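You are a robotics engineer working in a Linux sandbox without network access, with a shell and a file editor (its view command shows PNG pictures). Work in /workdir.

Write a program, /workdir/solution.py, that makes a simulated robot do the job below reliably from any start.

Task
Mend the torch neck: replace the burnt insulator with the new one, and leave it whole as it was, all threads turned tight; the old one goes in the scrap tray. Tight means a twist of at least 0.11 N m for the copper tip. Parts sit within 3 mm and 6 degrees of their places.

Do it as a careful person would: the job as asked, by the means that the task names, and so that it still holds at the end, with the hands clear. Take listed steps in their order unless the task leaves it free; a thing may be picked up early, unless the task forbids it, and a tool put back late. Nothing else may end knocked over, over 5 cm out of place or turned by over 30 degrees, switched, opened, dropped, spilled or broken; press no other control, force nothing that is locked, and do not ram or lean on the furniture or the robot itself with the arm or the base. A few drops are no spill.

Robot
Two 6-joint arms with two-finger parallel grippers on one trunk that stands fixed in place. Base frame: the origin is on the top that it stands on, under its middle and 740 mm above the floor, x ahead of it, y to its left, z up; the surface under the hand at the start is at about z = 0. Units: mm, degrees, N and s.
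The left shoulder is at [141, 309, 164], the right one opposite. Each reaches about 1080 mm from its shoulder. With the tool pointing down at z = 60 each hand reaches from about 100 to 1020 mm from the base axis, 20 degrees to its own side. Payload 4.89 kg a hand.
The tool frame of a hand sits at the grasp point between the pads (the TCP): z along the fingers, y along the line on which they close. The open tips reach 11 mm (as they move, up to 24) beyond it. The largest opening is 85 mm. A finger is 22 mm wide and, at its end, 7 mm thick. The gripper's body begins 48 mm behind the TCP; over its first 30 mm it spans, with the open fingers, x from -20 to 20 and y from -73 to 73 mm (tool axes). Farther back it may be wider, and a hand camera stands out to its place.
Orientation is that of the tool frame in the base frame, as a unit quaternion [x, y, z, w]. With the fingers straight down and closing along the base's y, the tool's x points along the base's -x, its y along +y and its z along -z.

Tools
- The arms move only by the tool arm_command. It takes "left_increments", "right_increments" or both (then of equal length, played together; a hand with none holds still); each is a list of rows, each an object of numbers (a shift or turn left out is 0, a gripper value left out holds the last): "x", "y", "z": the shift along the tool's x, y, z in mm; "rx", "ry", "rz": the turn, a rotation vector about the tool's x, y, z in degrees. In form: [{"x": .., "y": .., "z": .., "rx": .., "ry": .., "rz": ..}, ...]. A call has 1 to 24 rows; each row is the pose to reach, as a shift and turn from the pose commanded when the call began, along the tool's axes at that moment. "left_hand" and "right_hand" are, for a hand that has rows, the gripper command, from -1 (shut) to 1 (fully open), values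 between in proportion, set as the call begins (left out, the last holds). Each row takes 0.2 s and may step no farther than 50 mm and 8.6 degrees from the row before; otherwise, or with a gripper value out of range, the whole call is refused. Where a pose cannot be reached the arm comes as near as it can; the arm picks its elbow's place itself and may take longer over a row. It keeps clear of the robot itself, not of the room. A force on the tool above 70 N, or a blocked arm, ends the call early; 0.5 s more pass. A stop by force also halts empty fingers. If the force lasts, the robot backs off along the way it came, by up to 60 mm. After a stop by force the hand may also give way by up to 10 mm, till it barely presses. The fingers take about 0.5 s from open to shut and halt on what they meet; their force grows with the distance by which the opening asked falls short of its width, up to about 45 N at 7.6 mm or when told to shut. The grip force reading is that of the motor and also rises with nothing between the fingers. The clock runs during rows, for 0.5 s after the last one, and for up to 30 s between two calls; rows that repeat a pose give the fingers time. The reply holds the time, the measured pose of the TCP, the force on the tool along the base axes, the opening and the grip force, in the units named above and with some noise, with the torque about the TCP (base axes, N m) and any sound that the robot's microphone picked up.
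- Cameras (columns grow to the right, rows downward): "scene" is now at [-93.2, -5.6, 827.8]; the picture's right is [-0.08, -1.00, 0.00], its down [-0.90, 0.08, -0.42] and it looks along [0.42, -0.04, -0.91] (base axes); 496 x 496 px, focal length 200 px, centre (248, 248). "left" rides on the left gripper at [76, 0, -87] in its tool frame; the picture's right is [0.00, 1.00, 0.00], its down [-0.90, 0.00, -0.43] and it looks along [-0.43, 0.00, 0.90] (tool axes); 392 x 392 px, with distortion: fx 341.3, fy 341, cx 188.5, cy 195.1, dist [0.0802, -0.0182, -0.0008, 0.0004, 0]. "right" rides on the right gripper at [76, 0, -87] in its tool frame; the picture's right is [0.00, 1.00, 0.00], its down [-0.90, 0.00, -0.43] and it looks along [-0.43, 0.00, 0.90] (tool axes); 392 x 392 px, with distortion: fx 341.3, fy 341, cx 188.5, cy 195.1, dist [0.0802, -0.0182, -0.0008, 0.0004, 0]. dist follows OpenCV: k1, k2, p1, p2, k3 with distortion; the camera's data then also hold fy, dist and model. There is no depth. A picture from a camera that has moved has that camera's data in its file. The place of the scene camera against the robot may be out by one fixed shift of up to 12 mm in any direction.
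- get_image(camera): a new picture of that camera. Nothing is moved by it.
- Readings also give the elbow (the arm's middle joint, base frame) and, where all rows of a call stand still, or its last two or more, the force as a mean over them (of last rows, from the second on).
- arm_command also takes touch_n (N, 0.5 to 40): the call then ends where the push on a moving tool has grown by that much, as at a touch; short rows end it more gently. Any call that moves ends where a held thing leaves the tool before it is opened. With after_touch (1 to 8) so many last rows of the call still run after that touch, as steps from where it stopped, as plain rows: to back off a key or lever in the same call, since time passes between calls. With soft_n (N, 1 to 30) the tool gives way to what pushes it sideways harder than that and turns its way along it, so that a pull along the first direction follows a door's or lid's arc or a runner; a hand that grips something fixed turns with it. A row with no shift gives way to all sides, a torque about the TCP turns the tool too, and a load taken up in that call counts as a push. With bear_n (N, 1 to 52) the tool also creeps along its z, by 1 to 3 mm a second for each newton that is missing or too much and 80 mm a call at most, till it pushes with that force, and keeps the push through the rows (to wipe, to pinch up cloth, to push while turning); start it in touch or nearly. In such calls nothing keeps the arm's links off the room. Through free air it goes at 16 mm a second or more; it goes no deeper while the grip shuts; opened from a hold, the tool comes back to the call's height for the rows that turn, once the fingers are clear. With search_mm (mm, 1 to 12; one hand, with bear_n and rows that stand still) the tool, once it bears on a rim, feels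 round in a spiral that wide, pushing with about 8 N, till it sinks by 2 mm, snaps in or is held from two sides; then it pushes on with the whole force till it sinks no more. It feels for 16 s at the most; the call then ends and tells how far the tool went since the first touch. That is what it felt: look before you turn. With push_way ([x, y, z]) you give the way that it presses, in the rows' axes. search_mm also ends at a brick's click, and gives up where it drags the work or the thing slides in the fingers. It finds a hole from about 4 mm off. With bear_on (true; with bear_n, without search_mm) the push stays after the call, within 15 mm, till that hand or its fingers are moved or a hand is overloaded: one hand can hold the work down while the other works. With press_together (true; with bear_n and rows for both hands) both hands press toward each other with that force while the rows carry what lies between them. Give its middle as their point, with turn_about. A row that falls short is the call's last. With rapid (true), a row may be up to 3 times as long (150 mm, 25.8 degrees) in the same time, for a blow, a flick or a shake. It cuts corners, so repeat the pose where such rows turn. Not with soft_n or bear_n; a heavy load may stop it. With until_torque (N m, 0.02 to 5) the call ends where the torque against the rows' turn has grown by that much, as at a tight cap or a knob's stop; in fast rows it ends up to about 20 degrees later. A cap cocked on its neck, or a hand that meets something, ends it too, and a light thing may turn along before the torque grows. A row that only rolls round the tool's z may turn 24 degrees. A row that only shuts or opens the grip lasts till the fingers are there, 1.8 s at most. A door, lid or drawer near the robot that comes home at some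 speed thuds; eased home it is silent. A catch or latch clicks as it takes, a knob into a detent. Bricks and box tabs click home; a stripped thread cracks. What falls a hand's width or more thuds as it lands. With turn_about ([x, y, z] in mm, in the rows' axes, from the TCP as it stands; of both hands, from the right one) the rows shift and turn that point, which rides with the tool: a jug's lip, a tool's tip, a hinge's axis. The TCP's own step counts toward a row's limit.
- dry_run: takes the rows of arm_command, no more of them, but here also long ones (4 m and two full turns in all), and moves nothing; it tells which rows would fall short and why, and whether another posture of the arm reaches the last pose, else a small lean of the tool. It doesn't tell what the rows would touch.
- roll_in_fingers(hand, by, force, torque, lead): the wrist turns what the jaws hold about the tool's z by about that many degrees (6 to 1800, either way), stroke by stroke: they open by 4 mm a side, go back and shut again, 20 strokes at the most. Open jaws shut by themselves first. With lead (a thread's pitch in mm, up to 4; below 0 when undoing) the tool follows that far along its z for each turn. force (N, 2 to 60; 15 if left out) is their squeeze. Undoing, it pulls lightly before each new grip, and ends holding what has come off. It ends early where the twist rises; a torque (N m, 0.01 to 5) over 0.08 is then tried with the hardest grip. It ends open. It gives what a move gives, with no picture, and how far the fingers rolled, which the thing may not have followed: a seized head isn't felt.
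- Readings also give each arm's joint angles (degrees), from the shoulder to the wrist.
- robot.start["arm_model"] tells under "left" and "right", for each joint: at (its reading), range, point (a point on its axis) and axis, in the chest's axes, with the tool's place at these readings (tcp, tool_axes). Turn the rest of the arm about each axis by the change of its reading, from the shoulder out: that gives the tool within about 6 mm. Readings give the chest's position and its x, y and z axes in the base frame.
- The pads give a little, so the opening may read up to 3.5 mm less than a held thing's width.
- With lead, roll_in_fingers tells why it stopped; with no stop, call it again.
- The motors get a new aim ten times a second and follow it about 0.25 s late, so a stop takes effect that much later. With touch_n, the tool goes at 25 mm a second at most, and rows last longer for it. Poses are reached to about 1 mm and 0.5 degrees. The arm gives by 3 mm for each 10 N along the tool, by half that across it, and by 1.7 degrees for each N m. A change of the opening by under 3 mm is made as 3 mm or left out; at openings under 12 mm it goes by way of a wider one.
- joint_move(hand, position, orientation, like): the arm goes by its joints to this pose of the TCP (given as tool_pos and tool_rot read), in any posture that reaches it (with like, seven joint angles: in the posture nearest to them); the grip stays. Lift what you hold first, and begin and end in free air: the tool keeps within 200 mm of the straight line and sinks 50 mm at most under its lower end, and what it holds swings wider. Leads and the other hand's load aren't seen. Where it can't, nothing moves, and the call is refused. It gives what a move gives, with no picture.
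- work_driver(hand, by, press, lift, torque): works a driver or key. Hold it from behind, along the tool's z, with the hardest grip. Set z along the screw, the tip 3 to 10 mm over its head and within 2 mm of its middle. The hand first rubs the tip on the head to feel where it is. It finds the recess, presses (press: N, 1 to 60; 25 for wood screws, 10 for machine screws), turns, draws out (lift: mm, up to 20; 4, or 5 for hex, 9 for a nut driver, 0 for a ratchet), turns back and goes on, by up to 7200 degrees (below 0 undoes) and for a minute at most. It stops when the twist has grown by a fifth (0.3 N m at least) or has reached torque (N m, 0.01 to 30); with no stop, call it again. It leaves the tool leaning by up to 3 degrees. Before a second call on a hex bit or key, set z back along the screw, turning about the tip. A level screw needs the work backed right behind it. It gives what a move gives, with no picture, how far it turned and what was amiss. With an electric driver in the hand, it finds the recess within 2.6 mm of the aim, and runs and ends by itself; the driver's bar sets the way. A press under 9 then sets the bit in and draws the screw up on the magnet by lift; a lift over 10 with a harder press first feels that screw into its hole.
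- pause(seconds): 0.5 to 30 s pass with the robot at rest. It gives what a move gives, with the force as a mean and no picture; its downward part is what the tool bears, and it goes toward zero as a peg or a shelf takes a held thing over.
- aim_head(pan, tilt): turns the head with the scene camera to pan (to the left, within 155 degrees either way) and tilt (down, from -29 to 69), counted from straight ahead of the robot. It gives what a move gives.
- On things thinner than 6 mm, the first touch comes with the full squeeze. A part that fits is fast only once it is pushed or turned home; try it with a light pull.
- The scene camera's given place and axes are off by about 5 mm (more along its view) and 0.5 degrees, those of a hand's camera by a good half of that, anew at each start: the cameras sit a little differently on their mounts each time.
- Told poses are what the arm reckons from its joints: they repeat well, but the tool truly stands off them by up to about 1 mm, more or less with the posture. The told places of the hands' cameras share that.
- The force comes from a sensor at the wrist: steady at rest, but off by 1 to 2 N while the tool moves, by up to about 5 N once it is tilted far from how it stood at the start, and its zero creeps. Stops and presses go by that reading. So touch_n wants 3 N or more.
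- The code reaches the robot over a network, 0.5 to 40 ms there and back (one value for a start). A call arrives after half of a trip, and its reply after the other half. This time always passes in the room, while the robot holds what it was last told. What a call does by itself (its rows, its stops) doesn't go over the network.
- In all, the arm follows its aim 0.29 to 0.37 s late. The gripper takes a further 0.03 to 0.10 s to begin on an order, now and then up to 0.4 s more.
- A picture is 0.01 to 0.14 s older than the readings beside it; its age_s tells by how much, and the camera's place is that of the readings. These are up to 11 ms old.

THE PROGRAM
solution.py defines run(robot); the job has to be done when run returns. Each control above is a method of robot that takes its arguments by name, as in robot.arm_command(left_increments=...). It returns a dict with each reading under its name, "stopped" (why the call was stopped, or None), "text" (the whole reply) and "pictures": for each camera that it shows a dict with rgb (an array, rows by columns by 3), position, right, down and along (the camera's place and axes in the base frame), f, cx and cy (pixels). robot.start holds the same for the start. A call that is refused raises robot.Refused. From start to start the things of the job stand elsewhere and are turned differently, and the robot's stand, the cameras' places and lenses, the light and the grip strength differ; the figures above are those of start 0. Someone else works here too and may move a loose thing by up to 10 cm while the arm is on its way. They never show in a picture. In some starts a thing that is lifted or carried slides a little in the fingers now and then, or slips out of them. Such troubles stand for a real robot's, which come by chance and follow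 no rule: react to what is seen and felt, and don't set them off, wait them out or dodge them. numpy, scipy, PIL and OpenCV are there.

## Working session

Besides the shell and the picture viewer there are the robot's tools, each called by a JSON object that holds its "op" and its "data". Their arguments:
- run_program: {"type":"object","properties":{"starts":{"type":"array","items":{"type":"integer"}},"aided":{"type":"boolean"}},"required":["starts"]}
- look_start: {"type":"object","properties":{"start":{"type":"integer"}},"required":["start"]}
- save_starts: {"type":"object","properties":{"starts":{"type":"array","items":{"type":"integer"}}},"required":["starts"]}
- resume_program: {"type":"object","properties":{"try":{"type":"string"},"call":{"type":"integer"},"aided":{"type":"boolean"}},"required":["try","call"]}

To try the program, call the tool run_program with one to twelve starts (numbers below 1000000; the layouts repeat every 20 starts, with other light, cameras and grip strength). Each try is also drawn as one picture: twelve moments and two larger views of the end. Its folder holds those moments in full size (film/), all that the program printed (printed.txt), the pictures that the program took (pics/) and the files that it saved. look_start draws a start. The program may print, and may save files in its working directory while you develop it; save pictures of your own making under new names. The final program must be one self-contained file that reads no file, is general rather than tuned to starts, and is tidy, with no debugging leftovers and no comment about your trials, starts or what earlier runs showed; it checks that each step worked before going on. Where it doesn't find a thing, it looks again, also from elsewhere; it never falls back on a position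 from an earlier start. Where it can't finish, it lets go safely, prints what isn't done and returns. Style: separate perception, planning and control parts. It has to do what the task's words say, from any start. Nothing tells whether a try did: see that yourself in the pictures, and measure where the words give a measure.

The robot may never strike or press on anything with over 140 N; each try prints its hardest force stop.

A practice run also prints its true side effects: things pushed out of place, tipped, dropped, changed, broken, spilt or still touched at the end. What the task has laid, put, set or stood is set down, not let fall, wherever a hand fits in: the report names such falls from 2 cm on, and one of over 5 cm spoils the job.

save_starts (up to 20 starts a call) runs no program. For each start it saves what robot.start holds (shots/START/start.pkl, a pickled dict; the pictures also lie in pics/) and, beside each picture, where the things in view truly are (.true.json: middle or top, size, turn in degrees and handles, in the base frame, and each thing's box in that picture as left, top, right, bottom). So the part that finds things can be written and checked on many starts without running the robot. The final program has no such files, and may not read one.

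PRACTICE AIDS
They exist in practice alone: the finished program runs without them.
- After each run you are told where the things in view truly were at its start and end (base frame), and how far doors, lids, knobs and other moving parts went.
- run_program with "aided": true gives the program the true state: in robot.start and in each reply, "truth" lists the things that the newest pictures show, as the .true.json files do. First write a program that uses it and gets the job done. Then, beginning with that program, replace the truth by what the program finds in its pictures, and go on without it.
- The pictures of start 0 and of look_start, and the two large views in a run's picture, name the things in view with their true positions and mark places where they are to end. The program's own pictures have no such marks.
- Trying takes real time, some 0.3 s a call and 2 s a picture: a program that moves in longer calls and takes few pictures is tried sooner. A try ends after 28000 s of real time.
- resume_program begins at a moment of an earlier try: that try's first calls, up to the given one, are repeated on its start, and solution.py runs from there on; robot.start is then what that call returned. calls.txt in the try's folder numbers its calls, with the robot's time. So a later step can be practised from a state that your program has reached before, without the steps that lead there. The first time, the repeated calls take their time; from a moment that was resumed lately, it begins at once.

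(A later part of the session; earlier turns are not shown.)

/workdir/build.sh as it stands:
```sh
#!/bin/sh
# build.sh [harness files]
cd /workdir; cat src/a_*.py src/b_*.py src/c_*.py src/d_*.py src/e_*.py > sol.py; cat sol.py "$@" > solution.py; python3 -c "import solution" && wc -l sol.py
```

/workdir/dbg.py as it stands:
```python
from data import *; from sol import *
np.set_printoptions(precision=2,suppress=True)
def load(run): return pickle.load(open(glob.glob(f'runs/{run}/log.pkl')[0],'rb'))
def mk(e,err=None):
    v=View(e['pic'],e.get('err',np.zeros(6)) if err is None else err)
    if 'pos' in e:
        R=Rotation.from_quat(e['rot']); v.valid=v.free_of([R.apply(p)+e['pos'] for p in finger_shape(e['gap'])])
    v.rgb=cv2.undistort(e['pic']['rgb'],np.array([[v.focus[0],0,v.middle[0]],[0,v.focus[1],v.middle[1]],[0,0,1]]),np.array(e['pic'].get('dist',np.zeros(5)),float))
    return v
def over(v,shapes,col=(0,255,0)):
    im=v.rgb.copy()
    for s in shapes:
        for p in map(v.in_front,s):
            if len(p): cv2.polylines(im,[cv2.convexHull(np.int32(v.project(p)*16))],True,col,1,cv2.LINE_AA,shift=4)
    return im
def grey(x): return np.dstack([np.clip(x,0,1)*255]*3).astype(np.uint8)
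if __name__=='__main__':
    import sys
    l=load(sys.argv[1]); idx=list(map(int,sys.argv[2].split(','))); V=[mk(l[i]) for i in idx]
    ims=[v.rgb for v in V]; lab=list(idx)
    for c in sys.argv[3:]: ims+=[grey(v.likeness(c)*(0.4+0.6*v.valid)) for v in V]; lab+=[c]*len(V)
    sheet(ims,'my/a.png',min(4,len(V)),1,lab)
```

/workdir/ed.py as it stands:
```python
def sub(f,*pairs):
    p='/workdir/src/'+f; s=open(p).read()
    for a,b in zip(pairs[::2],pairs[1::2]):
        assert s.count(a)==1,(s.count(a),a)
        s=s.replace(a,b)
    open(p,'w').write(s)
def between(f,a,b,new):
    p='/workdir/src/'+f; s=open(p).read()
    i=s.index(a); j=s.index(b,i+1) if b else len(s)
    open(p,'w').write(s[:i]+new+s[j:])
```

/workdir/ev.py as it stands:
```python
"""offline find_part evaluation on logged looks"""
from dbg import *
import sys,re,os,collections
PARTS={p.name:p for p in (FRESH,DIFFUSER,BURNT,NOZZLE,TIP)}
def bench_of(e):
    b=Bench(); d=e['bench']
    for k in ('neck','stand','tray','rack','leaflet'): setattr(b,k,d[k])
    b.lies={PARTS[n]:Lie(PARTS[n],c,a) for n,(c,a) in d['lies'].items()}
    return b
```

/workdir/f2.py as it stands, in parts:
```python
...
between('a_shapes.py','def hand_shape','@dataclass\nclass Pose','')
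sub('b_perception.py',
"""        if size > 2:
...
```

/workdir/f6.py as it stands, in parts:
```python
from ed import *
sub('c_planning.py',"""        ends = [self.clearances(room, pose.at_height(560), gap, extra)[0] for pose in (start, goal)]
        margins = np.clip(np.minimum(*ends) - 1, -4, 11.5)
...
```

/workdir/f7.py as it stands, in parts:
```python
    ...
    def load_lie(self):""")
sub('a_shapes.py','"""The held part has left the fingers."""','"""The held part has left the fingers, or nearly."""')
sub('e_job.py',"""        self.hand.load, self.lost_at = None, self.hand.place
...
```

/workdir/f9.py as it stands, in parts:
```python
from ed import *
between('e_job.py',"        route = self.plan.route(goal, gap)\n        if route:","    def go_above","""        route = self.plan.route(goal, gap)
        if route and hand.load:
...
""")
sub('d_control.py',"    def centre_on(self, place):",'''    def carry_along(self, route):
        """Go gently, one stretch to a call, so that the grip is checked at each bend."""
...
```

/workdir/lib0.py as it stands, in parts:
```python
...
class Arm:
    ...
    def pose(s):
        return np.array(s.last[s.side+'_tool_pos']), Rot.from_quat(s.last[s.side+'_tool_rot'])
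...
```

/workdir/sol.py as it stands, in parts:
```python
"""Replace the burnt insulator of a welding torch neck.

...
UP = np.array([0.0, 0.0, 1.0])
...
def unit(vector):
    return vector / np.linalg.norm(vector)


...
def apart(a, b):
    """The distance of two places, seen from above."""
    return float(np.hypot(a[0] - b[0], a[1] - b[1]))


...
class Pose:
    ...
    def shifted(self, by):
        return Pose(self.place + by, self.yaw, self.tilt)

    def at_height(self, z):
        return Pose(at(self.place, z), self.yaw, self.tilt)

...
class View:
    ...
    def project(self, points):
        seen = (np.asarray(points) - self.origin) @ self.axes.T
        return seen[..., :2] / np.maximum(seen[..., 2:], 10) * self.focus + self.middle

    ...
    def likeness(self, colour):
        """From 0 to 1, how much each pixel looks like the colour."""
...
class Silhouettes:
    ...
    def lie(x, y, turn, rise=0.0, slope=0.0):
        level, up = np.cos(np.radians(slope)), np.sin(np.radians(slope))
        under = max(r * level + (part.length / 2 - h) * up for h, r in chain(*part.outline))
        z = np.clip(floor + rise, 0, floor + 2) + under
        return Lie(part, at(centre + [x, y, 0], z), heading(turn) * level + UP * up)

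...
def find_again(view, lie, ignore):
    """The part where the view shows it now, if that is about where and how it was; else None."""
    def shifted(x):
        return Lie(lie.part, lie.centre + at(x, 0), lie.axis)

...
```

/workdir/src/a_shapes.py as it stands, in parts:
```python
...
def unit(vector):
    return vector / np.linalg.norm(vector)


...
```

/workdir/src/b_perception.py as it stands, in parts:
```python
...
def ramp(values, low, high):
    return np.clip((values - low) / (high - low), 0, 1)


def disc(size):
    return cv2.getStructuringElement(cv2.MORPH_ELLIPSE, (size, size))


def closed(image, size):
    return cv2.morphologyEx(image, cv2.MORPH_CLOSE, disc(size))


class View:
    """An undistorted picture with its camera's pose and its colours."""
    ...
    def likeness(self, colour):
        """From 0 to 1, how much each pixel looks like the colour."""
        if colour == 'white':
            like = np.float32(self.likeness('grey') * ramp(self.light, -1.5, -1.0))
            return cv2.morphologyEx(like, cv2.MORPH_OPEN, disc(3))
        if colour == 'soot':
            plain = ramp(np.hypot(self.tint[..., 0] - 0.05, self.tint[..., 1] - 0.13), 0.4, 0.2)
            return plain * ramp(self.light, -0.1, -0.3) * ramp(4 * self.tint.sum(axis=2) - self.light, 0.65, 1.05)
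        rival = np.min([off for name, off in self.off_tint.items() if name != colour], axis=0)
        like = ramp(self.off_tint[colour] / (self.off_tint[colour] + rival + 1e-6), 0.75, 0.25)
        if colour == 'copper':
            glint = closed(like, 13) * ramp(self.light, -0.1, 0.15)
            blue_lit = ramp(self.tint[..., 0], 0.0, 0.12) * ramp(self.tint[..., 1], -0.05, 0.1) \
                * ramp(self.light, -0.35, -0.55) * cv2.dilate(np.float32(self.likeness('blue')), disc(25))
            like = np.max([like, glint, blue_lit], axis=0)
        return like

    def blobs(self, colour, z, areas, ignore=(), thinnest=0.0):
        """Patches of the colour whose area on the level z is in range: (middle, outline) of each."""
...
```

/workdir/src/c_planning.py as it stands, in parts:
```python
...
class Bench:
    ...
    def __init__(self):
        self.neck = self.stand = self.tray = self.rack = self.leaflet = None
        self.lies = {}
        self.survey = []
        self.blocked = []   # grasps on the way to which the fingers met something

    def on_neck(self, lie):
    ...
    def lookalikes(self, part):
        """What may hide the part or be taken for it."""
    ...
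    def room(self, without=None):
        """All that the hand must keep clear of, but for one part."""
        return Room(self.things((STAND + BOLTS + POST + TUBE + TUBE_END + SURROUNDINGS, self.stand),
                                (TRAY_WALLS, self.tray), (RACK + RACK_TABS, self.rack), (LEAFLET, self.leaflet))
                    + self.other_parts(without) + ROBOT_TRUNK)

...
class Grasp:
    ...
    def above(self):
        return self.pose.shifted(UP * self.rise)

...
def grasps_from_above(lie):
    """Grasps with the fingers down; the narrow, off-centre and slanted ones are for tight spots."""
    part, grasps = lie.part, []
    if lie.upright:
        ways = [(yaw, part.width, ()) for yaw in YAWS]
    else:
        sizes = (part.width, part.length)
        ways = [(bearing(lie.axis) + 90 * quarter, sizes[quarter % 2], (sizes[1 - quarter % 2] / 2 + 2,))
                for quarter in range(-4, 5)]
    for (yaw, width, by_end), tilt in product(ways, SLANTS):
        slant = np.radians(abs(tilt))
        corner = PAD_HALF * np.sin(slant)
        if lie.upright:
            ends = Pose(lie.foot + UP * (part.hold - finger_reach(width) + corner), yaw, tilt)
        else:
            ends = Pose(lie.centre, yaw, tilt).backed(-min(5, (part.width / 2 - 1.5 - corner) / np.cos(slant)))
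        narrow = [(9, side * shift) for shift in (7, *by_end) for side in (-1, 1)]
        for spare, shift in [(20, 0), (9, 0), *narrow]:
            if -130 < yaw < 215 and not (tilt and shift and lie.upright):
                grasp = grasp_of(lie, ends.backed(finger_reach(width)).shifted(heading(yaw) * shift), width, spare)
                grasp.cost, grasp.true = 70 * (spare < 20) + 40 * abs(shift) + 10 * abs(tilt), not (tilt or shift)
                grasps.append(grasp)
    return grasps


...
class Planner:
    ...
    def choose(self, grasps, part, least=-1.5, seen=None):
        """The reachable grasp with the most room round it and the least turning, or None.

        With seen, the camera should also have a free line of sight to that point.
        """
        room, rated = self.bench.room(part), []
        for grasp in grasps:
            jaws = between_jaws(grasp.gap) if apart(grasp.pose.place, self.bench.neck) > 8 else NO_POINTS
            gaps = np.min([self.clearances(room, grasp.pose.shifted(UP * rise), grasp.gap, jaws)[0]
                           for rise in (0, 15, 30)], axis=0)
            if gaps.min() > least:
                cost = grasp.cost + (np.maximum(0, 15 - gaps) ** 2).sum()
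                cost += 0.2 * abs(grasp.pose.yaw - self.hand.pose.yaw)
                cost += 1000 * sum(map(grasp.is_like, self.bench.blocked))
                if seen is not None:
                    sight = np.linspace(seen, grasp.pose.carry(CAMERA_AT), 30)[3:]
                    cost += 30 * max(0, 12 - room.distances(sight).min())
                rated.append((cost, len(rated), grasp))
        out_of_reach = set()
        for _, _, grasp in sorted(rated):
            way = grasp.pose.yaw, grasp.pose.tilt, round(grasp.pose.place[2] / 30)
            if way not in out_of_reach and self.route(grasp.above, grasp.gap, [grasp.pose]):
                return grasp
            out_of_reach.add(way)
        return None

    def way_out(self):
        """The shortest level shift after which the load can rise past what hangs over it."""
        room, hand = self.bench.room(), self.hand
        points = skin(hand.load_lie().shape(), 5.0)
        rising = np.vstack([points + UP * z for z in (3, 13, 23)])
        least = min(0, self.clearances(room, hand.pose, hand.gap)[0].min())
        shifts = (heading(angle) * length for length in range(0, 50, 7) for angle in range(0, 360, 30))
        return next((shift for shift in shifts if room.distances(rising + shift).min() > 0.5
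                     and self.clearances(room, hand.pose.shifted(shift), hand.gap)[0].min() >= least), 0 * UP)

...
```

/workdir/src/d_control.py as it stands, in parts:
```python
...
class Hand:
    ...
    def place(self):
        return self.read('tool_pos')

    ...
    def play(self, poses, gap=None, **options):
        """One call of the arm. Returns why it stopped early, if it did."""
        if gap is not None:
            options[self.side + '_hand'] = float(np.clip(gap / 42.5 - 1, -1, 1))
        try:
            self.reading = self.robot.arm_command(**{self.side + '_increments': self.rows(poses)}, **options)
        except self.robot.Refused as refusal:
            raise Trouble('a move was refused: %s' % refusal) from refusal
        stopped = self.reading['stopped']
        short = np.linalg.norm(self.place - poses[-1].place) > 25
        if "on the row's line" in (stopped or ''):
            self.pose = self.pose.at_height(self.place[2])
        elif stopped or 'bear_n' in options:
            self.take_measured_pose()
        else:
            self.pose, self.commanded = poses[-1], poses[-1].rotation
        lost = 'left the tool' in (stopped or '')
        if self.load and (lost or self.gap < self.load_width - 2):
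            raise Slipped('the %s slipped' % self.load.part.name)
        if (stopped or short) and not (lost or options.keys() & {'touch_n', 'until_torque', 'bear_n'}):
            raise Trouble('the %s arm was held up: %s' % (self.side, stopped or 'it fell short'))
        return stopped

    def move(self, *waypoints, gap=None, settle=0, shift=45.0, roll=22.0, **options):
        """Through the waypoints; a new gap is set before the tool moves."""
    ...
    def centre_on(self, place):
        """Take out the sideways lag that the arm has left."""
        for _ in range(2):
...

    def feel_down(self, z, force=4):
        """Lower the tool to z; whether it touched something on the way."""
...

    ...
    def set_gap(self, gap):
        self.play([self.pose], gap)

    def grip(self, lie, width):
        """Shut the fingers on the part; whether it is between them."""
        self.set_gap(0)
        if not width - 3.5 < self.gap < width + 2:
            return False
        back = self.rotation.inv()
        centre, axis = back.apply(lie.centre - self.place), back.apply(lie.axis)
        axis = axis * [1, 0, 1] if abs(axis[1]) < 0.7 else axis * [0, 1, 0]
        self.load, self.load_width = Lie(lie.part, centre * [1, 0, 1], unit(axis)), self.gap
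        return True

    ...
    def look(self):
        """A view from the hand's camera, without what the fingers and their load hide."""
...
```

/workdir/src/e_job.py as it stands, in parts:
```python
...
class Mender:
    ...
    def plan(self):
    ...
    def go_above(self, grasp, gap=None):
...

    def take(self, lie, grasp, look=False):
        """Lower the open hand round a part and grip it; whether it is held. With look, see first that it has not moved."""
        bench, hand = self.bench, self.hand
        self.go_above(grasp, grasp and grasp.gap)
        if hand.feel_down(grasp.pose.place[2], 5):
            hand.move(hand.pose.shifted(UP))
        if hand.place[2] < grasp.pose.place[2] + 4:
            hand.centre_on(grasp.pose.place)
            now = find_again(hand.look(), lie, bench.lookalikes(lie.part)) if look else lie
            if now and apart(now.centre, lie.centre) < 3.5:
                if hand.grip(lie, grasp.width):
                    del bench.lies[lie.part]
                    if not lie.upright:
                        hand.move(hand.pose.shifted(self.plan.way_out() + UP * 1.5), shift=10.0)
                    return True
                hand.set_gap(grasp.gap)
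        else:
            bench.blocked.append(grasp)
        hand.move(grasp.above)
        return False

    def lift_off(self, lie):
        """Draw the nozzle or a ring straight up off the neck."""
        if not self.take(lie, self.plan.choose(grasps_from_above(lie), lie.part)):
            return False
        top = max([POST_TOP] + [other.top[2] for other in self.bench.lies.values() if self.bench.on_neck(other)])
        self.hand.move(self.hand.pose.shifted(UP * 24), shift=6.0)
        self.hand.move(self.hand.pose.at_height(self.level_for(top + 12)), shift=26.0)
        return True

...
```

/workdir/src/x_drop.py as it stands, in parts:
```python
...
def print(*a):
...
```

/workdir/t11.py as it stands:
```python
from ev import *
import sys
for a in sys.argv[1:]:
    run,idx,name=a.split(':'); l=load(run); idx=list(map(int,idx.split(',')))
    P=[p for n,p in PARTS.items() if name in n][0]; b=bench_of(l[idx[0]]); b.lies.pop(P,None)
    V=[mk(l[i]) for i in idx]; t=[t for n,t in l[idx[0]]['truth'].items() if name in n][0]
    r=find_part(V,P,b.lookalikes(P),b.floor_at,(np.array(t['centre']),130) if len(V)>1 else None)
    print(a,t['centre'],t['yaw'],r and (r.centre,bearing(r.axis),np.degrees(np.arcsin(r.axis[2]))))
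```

```bash
cd /workdir && grep -v "^stopped" runs/046_start10/trace.txt | sed 's/  */ /g; s/copper //; s/ insulator//' | grep -v "look #\|!! .*Tz" | cut -c1-150 | head -32; echo; sed 's/  */ /g; s/copper //; s/ insulator//' runs/047_start20/trace.txt | grep -v "None $" | cut -c1-160 | head -60 | grep -v "look #"
```

```text
 366.5 bring(tip)
 366.5 sight(tip)
 371.9 find_part(tip) -> <tip [406.1 9. 7. ] lying -139 slope 0> err [ 0.1 -1. 0. ] tilt 90 yaw -51.0
 380.5 find_part(tip,([406.1 9. 7. ],130)) -> <tip [406.3 9.3 7. ] lying -139 slope 0> err [ 0.3 -0.7 0. ] tilt 90 yaw -51.0
 380.5 sight -> <tip [406.3 9.3 7. ] lying -139 slope 0> 
 380.5 stand_up(<tip [406.3 9.3 7. ] lying -139 slope 0>)
 380.5 take(<tip [406.3 9.3 7. ] lying -139 slope 0>,G<[389.7 -5.2 26. ] y41 t0> w15 g24)
 387.5 feel_down(25.96,5) -> False at [389.7 -5.4 26. ] F [0.3 0.2 1. ] Tz 0.03 gap 24.0 gf 0
 388.6 grip(<tip [406.3 9.3 7. ] lying -139 slope 0>,15) -> False at [389.7 -5.4 26. ] F [0.1 0. 1.1] Tz 0.02 gap 11.2 gf 49
 390.7 take -> False 
 390.7 sight(tip)
 398.9 find_part(tip,([406.3 9.3 7. ],130)) -> <tip [406.8 9. 7. ] lying -136 slope 0> err [0.8 0. 0. ] tilt 90 yaw -48.0
 398.9 sight -> <tip [406.8 9. 7. ] lying -136 slope 0> 
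 398.9 stand_up(<tip [406.8 9. 7. ] lying -136 slope 0>)
 398.9 take(<tip [406.8 9. 7. ] lying -136 slope 0>,G<[391.1 -6.4 26. ] y44 t0> w15 g24)
 405.5 feel_down(25.96,5) -> False at [391.1 -6.1 25.7] F [-0.2 0.5 0.5] Tz 0.02 gap 24.0 gf 0
 406.6 grip(<tip [406.8 9. 7. ] lying -136 slope 0>,15) -> True at [391.1 -6.1 25.7] F [0.3 0.4 0.6] Tz 0.03 gap 11.6 gf 49
 408.1 take -> True 
 408.1 roomy_placing([406.8 9. 7. ]) -> G<[454.1 73.8 25.7] y-60 t0> w12 g32 
 408.1 set_down(G<[454.1 73.8 25.7] y-60 t0> w12 g32)
 409.8 TROUBLE the tip slipped
 412.7 sight(tip)
 417.3 find_part(tip) -> <tip [371.1 -8. 7. ] lying -163 slope 0> err [ 0.1 -1. -1. ] tilt 90 yaw -73.0
 424.8 find_part(tip,([371.1 -8. 7. ],130)) -> <tip [371.4 -7.6 7. ] lying -163 slope 0> err [ 0.4 -0.6 -1. ] tilt 90 yaw -73.0
 424.8 sight -> <tip [371.4 -7.6 7. ] lying -163 slope 0> 
 424.8 stand_up(<tip [371.4 -7.6 7. ] lying -163 slope 0>)
 424.8 take(<tip [371.4 -7.6 7. ] lying -163 slope 0>,G<[371.4 -7.6 26. ] y17 t0> w15 g24)
 433.3 feel_down(25.96,5) -> False at [371.4 -7.6 26.1] F [0.9 0.2 0.3] Tz 0.02 gap 24.4 gf 0
 434.4 grip(<tip [371.4 -7.6 7. ] lying -163 slope 0>,15) -> True at [371.4 -7.5 26.3] F [0.6 0. 0.8] Tz 0.01 gap 14.8 gf 49
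 435.4 take -> True 
 435.4 roomy_placing([371.4 -7.6 7. ]) -> G<[450. 70. 26.3] y-60 t0> w15 g35 
 435.4 set_down(G<[450. 70. 26.3] y-60 t0> w15 g35)

 312.6 bring(gas diffuser)
 312.6 sight(gas diffuser)
 317.7 find_part(gas diffuser) -> <diffuser [253.4 137.6 9. ] up> err [1.4 1.6 0. ] tilt 90 yaw -125.0
 327.4 find_part(gas diffuser,([253.4 137.6 9. ],130)) -> <diffuser [252.6 135.1 13.3] lying -26 slope 13> err [ 0.6 -0.9 4.3] tilt 90 yaw -125.0
 334.1 find_part(gas diffuser,([252.6 135.1 13.3],130)) -> <diffuser [252.9 134.7 13.1] lying -25 slope 12> err [ 0.9 -1.3 4.1] tilt 90 yaw -125.0
 334.1 sight -> <diffuser [252.9 134.7 13.1] lying -25 slope 12> 
 334.1 stand_up(<diffuser [252.9 134.7 13.1] lying -25 slope 12>)
 334.1 take(<diffuser [252.9 134.7 13.1] lying -25 slope 12>,G<[262.3 154.6 31.3] y-115 t-30> w18 g27)
stopped in row 5 (right hand): the force on the tool changed by as much as was asked; the commanded pose now lies on the row's line, as far along as the tool go
 339.2 !! stopped in row 5 (right hand): the force on the tool changed by as much as was asked; the commanded pose now lies on the row's line, as far along as t
 339.2 feel_down(31.31,5) -> True at [262.4 155.3 48.2] F [ 2.1 2.3 -1.4] Tz -0.10 gap 27.7 gf 0
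 340.9 take -> False 
 340.9 sight(gas diffuser)
 348.9 find_part(gas diffuser,([252.9 134.7 13.1],130)) -> <diffuser [252.4 134. 11.6] lying 151 slope -16> err [ 0.4 -2. 2.6] tilt 90 yaw -125.0
 348.9 sight -> <diffuser [252.4 134. 11.6] lying 151 slope -16> 
 348.9 stand_up(<diffuser [252.4 134. 11.6] lying 151 slope -16>)
 348.9 take(<diffuser [252.4 134. 11.6] lying 151 slope -16>,None)
 348.9 hands_clear()
 353.9 retrieve_with_left(gas diffuser)
 358.8 sight(gas diffuser)
 405.6 find_part(gas diffuser) -> <diffuser [250.4 141.3 9.5] lying 144 slope 0> err [-1.6 5.3 0.5] tilt 90 yaw -125.0
```

```bash
cd /workdir && cat > t12.py <<'E'
from ev import *
l=load('042_start20'); v=mk(l[31]); c=v.project(np.array([252,136,9.5])).astype(int)
for dy in range(-28,24,3): print(dy,v.tint[c[1]+dy,c[0]+4],round(float(v.light[c[1]+dy,c[0]+4]),2),round(float(v.likeness('pink')[c[1]+dy,c[0]+4]),1),end=' | ')
E
python3 t12.py
```

```text
-28 [ 0.05 -0.03] -0.59 0.0 | -25 [ 0.07 -0.06] -0.86 0.0 | -22 [ 0.17 -0.18] -1.47 0.0 | -19 [ 0.2  -0.15] -1.66 0.0 | -16 [ 0.24 -0.  ] -1.11 0.0 | -13 [0.32 0.08] -1.03 0.1 | -10 [0.3  0.09] -0.78 0.2 | -7 [0.26 0.11] -0.59 0.4 | -4 [0.29 0.15] -0.55 0.5 | -1 [0.26 0.16] -0.46 0.7 | 2 [0.23 0.16] -0.71 0.8 | 5 [0.25 0.19] -0.71 0.9 | 8 [0.21 0.21] -0.26 1.0 | 11 [0.2  0.21] -0.35 1.0 | 14 [0.19 0.23] -0.62 1.0 | 17 [0.2  0.12] -0.85 0.7 | 20 [0.3  0.01] -0.8 0.0 | 23 [ 0.25 -0.04] -0.62 0.0 | 
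```

```bash
cd /workdir && python3 - <<'E'
from ed import *
between('b_perception.py',"        if colour == 'copper':\n            glint","        return like\n\n    def blobs",'''        red, blue = self.tint.transpose(2, 0, 1)
        if colour == 'copper':
            glint = cv2.morphologyEx(like, cv2.MORPH_CLOSE, disc(13)) * ramp(self.light, -0.1, 0.15)
            blue_lit = ramp(red, 0.0, 0.12) * ramp(blue, -0.05, 0.1) * ramp(self.light, -0.35, -0.55)
            like = np.max([like, glint, blue_lit * cv2.dilate(np.float32(self.likeness('blue')), disc(25))], axis=0)
        if colour == 'pink':
            wood_lit = ramp(red, 0.14, 0.22) * ramp(red, 0.45, 0.37) * ramp(blue, -0.01, 0.07)
            like = np.maximum(like, wood_lit * cv2.dilate(cv2.erode(like, disc(3)), disc(35)))
''')
sub('b_perception.py','''def closed(image, size):
    return cv2.morphologyEx(image, cv2.MORPH_CLOSE, disc(size))


''','')
E
./build.sh src/z_trace.py src/x_resume.py; python3 t11.py 042_start20:30,31:diffuser 042_start20:49,50:diffuser 042_start20:51,52:diffuser 042_start20:55,56:diffuser 042_start20:22:diffuser 042_start20:21:diffuser 042_start20:25:diffuser; python3 t13.py; cat t8.py | head -20
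```

```text
1675 sol.py
042_start20:30,31:diffuser [252.0, 136.0, 9.0] -125.0 (array([252.68, 135.76,   9.5 ]), 151.06750966334147, np.float64(0.0))
042_start20:49,50:diffuser [252.0, 136.0, 9.0] -125.0 (array([252.66, 135.82,   9.5 ]), 148.691465643156, np.float64(0.0))
042_start20:51,52:diffuser [252.0, 136.0, 9.0] -125.0 (array([252.8 , 135.59,   9.5 ]), 152.3347837964001, np.float64(0.0))
042_start20:55,56:diffuser [252.0, 136.0, 9.0] -125.0 (array([252.  , 136.02,   9.5 ]), 143.61138279544676, np.float64(0.0))
042_start20:22:diffuser [252.0, 136.0, 9.0] -125.0 (array([252.39, 136.66,   9.5 ]), 146.6263451920387, np.float64(0.0))
042_start20:21:diffuser [252.0, 136.0, 9.0] -125.0 (array([253.27, 137.99,   9.  ]), 0.0, np.float64(90.0))
042_start20:25:diffuser [252.0, 136.0, 9.0] -125.0 None
027_start21 [22, 23] copper nozzle [221.0, 62.0, 151.0] 45 None None
029_start25 [21, 22] copper nozzle [770.0, -266.0, 14.0] 90 [ 0.06 -2.64  0.  ] 0.0
034_start25 [19, 20] copper nozzle [770.0, -266.0, 14.0] 90 [-0.31 -2.98  0.  ] 0.0
042_start10 [38, 39] copper tip [416.0, 30.0, 7.0] 90 [ 2.92 -1.83  0.  ] 0.0
047_start20 [7, 8] gas diffuser [252.0, 136.0, 9.0] 90 [0.86 1.6  3.58] 7
047_start20 [16, 17] gas diffuser [252.0, 136.0, 9.0] 90 None None
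72
from ev import *
for run,P,idx,neck,tray in (('024_start20',BURNT,range(23,35),(155,145),(172,-90,168)),('024_start21',TIP,range(14,22),(205,45),(237,-216,91))):
    l=load(run); b=Bench(); b.neck=np.array(neck,float); b.stand=np.append(b.neck,0); b.tray=np.array(tray,float)
    for i in idx:
        r=find_part([mk(l[i])],P,b.lookalikes(P),b.floor_at); print(run,i,r and (r.centre,r.upright))
```

{"op": "resume_program", "data": {"try": "042_start20", "call": 230, "aided": true}}

```text
start 20: the program ran to its end; ended at 1922 s after 1384 calls; force stops 0; side effects: none; picture: runs/048_start20/film.png
truly, at the start (base frame, mm): new insulator middle [251.0, 43.0, 8.0], turned -107.0 degrees; copper nozzle middle [155.0, 145.0, 109.0], turned -90.0 degrees; neck scrap top [172.0, -90.0, 4.0], turned 168.0 degrees; leaflet middle [507.0, 315.0, 133.0], turned -92.0 degrees; scrap tray middle [172.0, -90.0, 14.0], turned 168.0 degrees
truly, at the end (base frame, mm): new insulator middle [251.0, 43.0, 8.0], turned -107.0 degrees; gas diffuser middle [315.0, 161.0, 9.0], turned -105.0 degrees; copper tip middle [266.0, 236.0, 8.0], turned 163.0 degrees; copper nozzle middle [150.0, 41.0, 35.0], turned -120.0 degrees; burnt insulator middle [155.0, 145.0, 82.0], turned -90.0 degrees; neck scrap top [172.0, -90.0, 4.0], turned 168.0 degrees; ball valve lever middle [376.0, -299.0, 48.0], turned to 0.0 degrees (shut 90.0, open 0.0); scrap tray middle [172.0, -90.0, 14.0], turned 168.0 degrees; ball valve middle [370.0, -285.0, 22.0], turned -65.0 degrees
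truly, parts that move: ball valve lever turns from 90 (shut) to 0 (open) degrees: 0 at the start, 0 to 0 on the way, 0 at the end
Trying again, since the gas diffuser could not be picked up.
The left hand gives up, since there is no free way for the hand.
Trying again, since the gas diffuser could not be picked up.
The left hand gives up, since the gas diffuser was not found within reach.
done taking off the diffuser
real 1842 sim 1922
```

```bash
cd /workdir; sed 's/  */ /g; s/copper //; s/ insulator//; s/gas //g' runs/048_start20/trace.txt | grep "take(\|feel_down\|grip(\|PRINT\|placing\|TROUBLE" | cut -c1-150 | head -70
```

```text
 334.5 take(<diffuser [252.8 135.7 9.5] lying 153 slope 0>,G<[262.9 155.7 26.6] y-117 t-42> w18 g27)
 341.0 feel_down(26.62,5) -> True at [264.7 155.5 44.6] F [ 1.7 -0.4 0. ] Tz -0.13 gap 27.7 gf 0
 352.3 take(<diffuser [252.7 135.8 9.5] lying -28 slope 0>,G<[262.9 155.3 27.7] y-118 t-30> w18 g27)
 357.4 feel_down(27.69,5) -> True at [265.6 155.7 44.4] F [ 2.8 5.4 -7.8] Tz -0.21 gap 26.7 gf 0
 368.5 take(<diffuser [252.7 136. 9.5] lying -28 slope 0>,G<[262.9 155.4 27.7] y-118 t-30> w18 g27)
 373.8 feel_down(27.69,5) -> True at [266.3 155.6 43.4] F [ 1. -0.5 -0.5] Tz -0.07 gap 27.1 gf 0
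 384.9 take(<diffuser [252.8 135.7 9.5] lying 152 slope 0>,G<[263.2 155.1 27.7] y62 t30> w18 g27)
 395.0 feel_down(27.69,5) -> True at [263.2 155.8 45.7] F [ 2.1 1.5 -2.1] Tz -0.11 gap 26.7 gf 0
 409.1 take(<diffuser [252.8 136. 9.5] lying 150 slope 0>,G<[258.5 146. 28.4] y60 t0> w18 g27)
 418.9 feel_down(28.39,5) -> True at [258.9 147.1 48.1] F [ 2.8 5. -5.6] Tz -0.08 gap 26.7 gf 0
 432.9 take(<diffuser [252.8 136.1 9.5] lying 150 slope 0>,G<[266.8 160.3 24.2] y60 t55> w18 g27)
 443.9 feel_down(24.21,5) -> False at [266.7 159.9 25.9] F [ 1.6 -1.3 0.4] Tz -0.19 gap 26.7 gf 0
 446.0 grip(<diffuser [252.8 136.1 9.5] lying 150 slope 0>,18) -> False at [266.7 160.1 26.1] F [ 1.3 -1.2 0.2] Tz -0.19 gap 0.0 gf 37
 460.3 take(<diffuser [258.6 130.3 9.5] lying 146 slope 0>,G<[265.1 139.8 28.4] y56 t0> w18 g27)
 469.6 feel_down(28.39,5) -> True at [264.5 139.9 58. ] F [1. 1.6 0. ] Tz 0.03 gap 27.1 gf 0
 483.5 take(<diffuser [258.8 130.5 9.5] lying 147 slope 0>,G<[270.9 148.9 27.7] y57 t30> w18 g27)
 493.4 feel_down(27.69,5) -> True at [271. 148.7 48.1] F [ 1. 2.2 -0.8] Tz 0.00 gap 27.1 gf 0
 521.4 take(<diffuser [258.9 131.7 12.2] lying 155 slope 5>,G<[268.4 152. 29.3] y-115 t-42> w18 g27)
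 527.4 feel_down(29.31,5) -> True at [269.7 151.9 44.6] F [ 1.5 1.4 -1.6] Tz -0.04 gap 27.1 gf 0
 696.0 take(<diffuser [257.7 129.6 13.6] lying 132 slope 16>,G<[274. 144.4 31.8] y42 t30> w18 g27)
 702.3 feel_down(31.83,5) -> True at [275.1 144.7 53.4] F [ 0.4 -0.3 -1.3] Tz -0.04 gap 27.1 gf 0
 909.8 take(<diffuser [257.6 129.8 13.7] lying 135 slope 17>,G<[273.2 145.3 31.9] y45 t30> w18 g27)
 916.1 feel_down(31.86,5) -> True at [274.3 146. 52.4] F [-0.2 1.5 -0.7] Tz -0.05 gap 26.7 gf 0
1095.7 take(<diffuser [258.8 130. 13.1] lying 97 slope 40>,None)
1118.2 take(<diffuser [258.6 130.4 9.5] lying 146 slope 0>,G<[265.1 140. 28.4] y56 t0> w18 g27)
1127.6 feel_down(28.39,5) -> True at [265.5 141.1 54.5] F [ 0.8 2.1 -0.5] Tz 0.05 gap 26.4 gf 0
1141.4 take(<diffuser [258.8 130.6 9.5] lying -33 slope 0>,G<[270.7 149.1 27.7] y57 t30> w18 g27)
1151.3 feel_down(27.69,5) -> True at [271.2 149.4 46.1] F [ 1.5 1.4 -1.1] Tz -0.07 gap 27.1 gf 0
1165.4 take(<diffuser [258.7 130.4 9.5] lying 148 slope 0>,G<[270.3 149.1 27.7] y58 t30> w18 g27)
1175.4 feel_down(27.69,5) -> True at [270.9 150. 45.2] F [ 1.4 -0.6 0. ] Tz -0.08 gap 27.1 gf 0
1189.3 take(<diffuser [258.8 130.7 9.5] lying -34 slope 0>,G<[265.3 140.3 28.4] y56 t0> w18 g27)
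1198.6 feel_down(28.39,5) -> True at [266. 141.1 55.4] F [-0.1 -1.1 0. ] Tz 0.02 gap 26.7 gf 0
1212.6 take(<diffuser [258.6 130.2 9.5] lying 148 slope 0>,G<[270.4 148.7 27.7] y58 t30> w18 g27)
1222.4 feel_down(27.69,5) -> True at [270.8 149.2 46.6] F [ 0.9 -0.9 -0.4] Tz -0.04 gap 26.7 gf 0
1236.3 take(<diffuser [258.5 130.6 9.5] lying 146 slope 0>,G<[265. 140. 28.4] y56 t0> w18 g27)
1245.7 feel_down(28.39,5) -> True at [265.4 140.9 55.2] F [ 0.5 1.3 -0.7] Tz 0.06 gap 27.1 gf 0
1259.6 take(<diffuser [258.7 130.4 9.5] lying 147 slope 0>,G<[270.6 148.9 27.7] y57 t30> w18 g27)
1269.5 feel_down(27.69,5) -> True at [271.6 149.3 46.5] F [ 0.6 -1.4 0. ] Tz -0.05 gap 26.7 gf 0
1283.4 take(<diffuser [258.7 130.8 9.5] lying -34 slope 0>,G<[265.1 140.3 28.4] y56 t0> w18 g27)
1292.7 feel_down(28.39,5) -> True at [266.2 141.2 54.4] F [ 0.1 0.8 -0.4] Tz 0.04 gap 26.7 gf 0
1320.2 take(<diffuser [259.6 132.2 12. ] lying 158 slope 3>,G<[269.8 157.1 29.1] y-112 t-42> w18 g27)
1326.6 feel_down(29.12,5) -> True at [269.5 158. 39.4] F [ 0.6 0. -1.5] Tz -0.06 gap 27.1 gf 0
1495.4 take(<diffuser [257.3 129.5 14.1] lying 134 slope 21>,G<[273.1 144.9 32.3] y44 t30> w18 g27)
1501.9 feel_down(32.32,5) -> True at [272. 146.1 51. ] F [ 0.3 1.5 -0.8] Tz -0.08 gap 27.1 gf 0
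1789.1 take(<diffuser [258.6 130.4 9.5] lying 145 slope 0>,G<[265.2 139.9 28.4] y55 t0> w18 g27)
1799.0 feel_down(28.39,5) -> True at [264.6 142.3 50.4] F [ 0. -0.3 -0.3] Tz 0.02 gap 26.7 gf 0
1813.4 take(<diffuser [258.5 130.2 9.5] lying -35 slope 0>,G<[265. 139.6 28.4] y55 t0> w18 g27)
1823.5 feel_down(28.39,5) -> True at [264.5 142.4 50.6] F [ 0.1 -0.4 -0.4] Tz 0.02 gap 26.4 gf 0
1837.8 take(<diffuser [258.8 130.8 9.5] lying 147 slope 0>,G<[270.9 149.2 27.7] y57 t30> w18 g27)
1849.0 feel_down(27.69,5) -> False at [270.2 150.8 28. ] F [ 0.9 -1.1 0.2] Tz -0.03 gap 27.1 gf 0
1851.1 grip(<diffuser [258.8 130.8 9.5] lying 147 slope 0>,18) -> True at [271.2 149.1 28.1] F [ 1.2 -0.3 0.2] Tz 0.00 gap 18.5 gf 46
1852.3 roomy_placing([258.8 130.8 9.5]) -> G<[334.2 148.9 28. ] y-30 t30> w18 g38 
1862.1 feel_down(-22.01) -> True at [334.2 148.6 28.2] F [ 0.3 -0.4 1.1] Tz 0.00 gap 18.5 gf 45
1872.5 take(<diffuser [315.1 161.2 9.5] lying 53 slope 0>,G<[305.3 148.4 28.4] y53 t-35> w19 g39)
1878.5 feel_down(28.35,5) -> False at [304.4 150. 28.3] F [-0.2 -0.4 1.1] Tz 0.05 gap 39.6 gf 0
1881.8 grip(<diffuser [315.1 161.2 9.5] lying 53 slope 0>,19) -> True at [305.4 148.1 28.2] F [-0.5 -0.2 0.8] Tz 0.00 gap 18.5 gf 46
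1882.6 free_placing([315.1 161.2 9.5],55) -> G<[345. 163.8 25.3] y90 t55> w18 g38 
1892.6 feel_down(-24.71) -> True at [344.5 164.1 25.2] F [ 1.7 -0.5 2.3] Tz -0.12 gap 18.5 gf 46
1899.8 take(<diffuser [345.2 145.5 9. ] up>,G<[345.2 145.5 26. ] y90 t0> w19 g39)
1905.5 feel_down(26.00,5) -> False at [344.3 147.7 25.9] F [ 0.2 -0.6 0.4] Tz 0.04 gap 38.3 gf 0
1907.7 grip(<diffuser [345.2 145.5 9. ] up>,19) -> True at [345.5 145.4 25.9] F [ 0.2 -0.1 0.5] Tz 0.03 gap 18.5 gf 46
1907.7 free_placing([155.7 145.1]) -> G<[315. 160. 25.9] y90 t0> w18 g38 
1915.2 feel_down(-24.09) -> True at [315.2 160.7 25.8] F [ 0.3 -0.2 1.4] Tz 0.04 gap 18.5 gf 46
```

```bash
cd /workdir && python3 - <<'E'
from ed import *
sub('c_planning.py',"(sizes[1 - quarter % 2] / 2 + 2,))","sizes[1 - quarter % 2] / 2 + np.array([1, 5]))",
"cost = grasp.cost + (np.maximum(0, 15 - gaps) ** 2).sum()","cost = grasp.cost + (np.maximum(0, 15 - gaps) ** 2).sum() + 250 * max(0, 2 - gaps.min())")
sub('d_control.py',"if not width - 3.5 < self.gap < width + 2:","if not width - 4.5 < self.gap < width + 2:")
E
./build.sh src/z_trace.py src/x_resume.py; python3 t9.py
```

```text
1675 sol.py
120 0.893761157989502
9.1 9 41 0 24 1070.0
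5.3 9 41 0 24 910.0
4.7 14 41 -30 24 1210.0
4.1 14 41 -30 24 1370.0
-0.1 9 41 -42 24 770
-0.5 14 41 -42 24 1330.0
-1.3 14 41 -42 24 1490.0
-3.7 9 41 -42 24 490
160 1.0794634819030762
2.8 9 58 30 27 950.0
2.8 9 -122 -30 27 950.0
1.0 9 58 0 27 650.0
1.0 9 -122 0 27 650.0
-0.5 26 -122 -42 27 770
-0.7 26 -122 -42 27 910.0
-1.0 9 58 30 27 790.0
-1.0 9 -122 -30 27 790.0
```

{"op": "resume_program", "data": {"try": "042_start20", "call": 230, "aided": true}}

```text
start 20: the program ran to its end; ended at 410 s after 85 calls; force stops 0; side effects: none; picture: runs/049_start20/film.png
truly, at the start (base frame, mm): new insulator middle [251.0, 43.0, 8.0], turned -107.0 degrees; copper nozzle middle [155.0, 145.0, 109.0], turned -90.0 degrees; neck scrap top [172.0, -90.0, 4.0], turned 168.0 degrees; leaflet middle [507.0, 315.0, 133.0], turned -92.0 degrees; scrap tray middle [172.0, -90.0, 14.0], turned 168.0 degrees
truly, at the end (base frame, mm): 
done taking off the diffuser
real 117 sim 410
```

```bash
cd /workdir && python3 - <<'E'
from ed import *
between('e_job.py',"    def take(self","    def lift_off",'''    def take(self, lie, grasp, look=False):
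        """Lower the open hand round a part and grip it; whether it is held. With look, check its place first."""
        bench, hand = self.bench, self.hand
        self.go_above(grasp, grasp and grasp.gap)
        if hand.feel_down(grasp.pose.place[2], 5):
            hand.move(hand.pose.shifted(UP))
        if hand.place[2] < grasp.pose.place[2] + 4:
            hand.centre_on(grasp.pose.place)
            now = find_again(hand.look(), lie, bench.lookalikes(lie.part)) if look else lie
            if now and apart(now.centre, lie.centre) < 3.5:
                if hand.grip(lie, grasp.width) and (lie.upright or self.draw_out()):
                    del bench.lies[lie.part]
                    return True
                hand.set_gap(grasp.gap)
        if not (look and hand.place[2] < grasp.pose.place[2] + 4):
            bench.failed_grasps.append(grasp)
        hand.move(hand.pose.at_height(grasp.above.place[2]))
        return False

    def draw_out(self):
        """Ease a lying part out from under what hangs over it, and lift it; whether it came free."""
        hand = self.hand
        out = hand.pose.shifted(self.plan.way_out() + UP)
        if any(hand.move(pose, shift=5.0, touch_n=10) for pose in (out, out.shifted(UP * 20))):
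            hand.move(hand.pose.at_height(out.place[2]))
            hand.load = None
        return hand.load is not None

''')
sub('e_job.py','''        if not (look and hand.place[2] < grasp.pose.place[2] + 4):
            bench.failed_grasps.append(grasp)
''','''        bench.failed_grasps.append(grasp)
''')
sub('c_planning.py',"        self.blocked = []   # grasps on the way to which the fingers met something\n","        self.failed_grasps = []\n",
"cost += 1000 * sum(map(grasp.is_like, self.bench.blocked))","cost += 300 * sum(map(grasp.is_like, self.bench.failed_grasps))",
'''        room, hand = self.bench.room(), self.hand
        points = skin''','''        room, hand = self.bench.room(self.hand.load.part), self.hand
        points = skin''')
sub('d_control.py','''            self.pose = self.pose.at_height(self.place[2])
''','''            way = unit(poses[-1].place - self.pose.place)
            self.pose = self.pose.shifted(way * (way @ (self.place - self.pose.place)))
''')
E
grep -n "touch_n" src/[a-e]_*.py; ./build.sh src/z_trace.py src/x_drop.py
```

```text
src/d_control.py:105:        if (stopped or short) and not (lost or options.keys() & {'touch_n', 'until_torque', 'bear_n'}):
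src/d_control.py:143:        return bool(self.move(self.pose.at_height(z), shift=5.0, settle=1, touch_n=force))
src/d_control.py:150:        return bool(self.move(self.pose.shifted(UP * 8), shift=2.0, settle=1, touch_n=4))
src/d_control.py:179:        self.move(self.pose.shifted(UP * 45), settle=2, touch_n=10)
src/e_job.py:277:        if any(hand.move(pose, shift=5.0, touch_n=10) for pose in (out, out.shifted(UP * 20))):
1682 sol.py
```

```bash
cd /workdir && python3 - <<'E'
from ed import *
sub('a_shapes.py',"return vector / np.linalg.norm(vector)","return vector / max(np.linalg.norm(vector), 1e-9)")
E
./build.sh src/z_trace.py src/x_drop.py
```

```text
1682 sol.py
```

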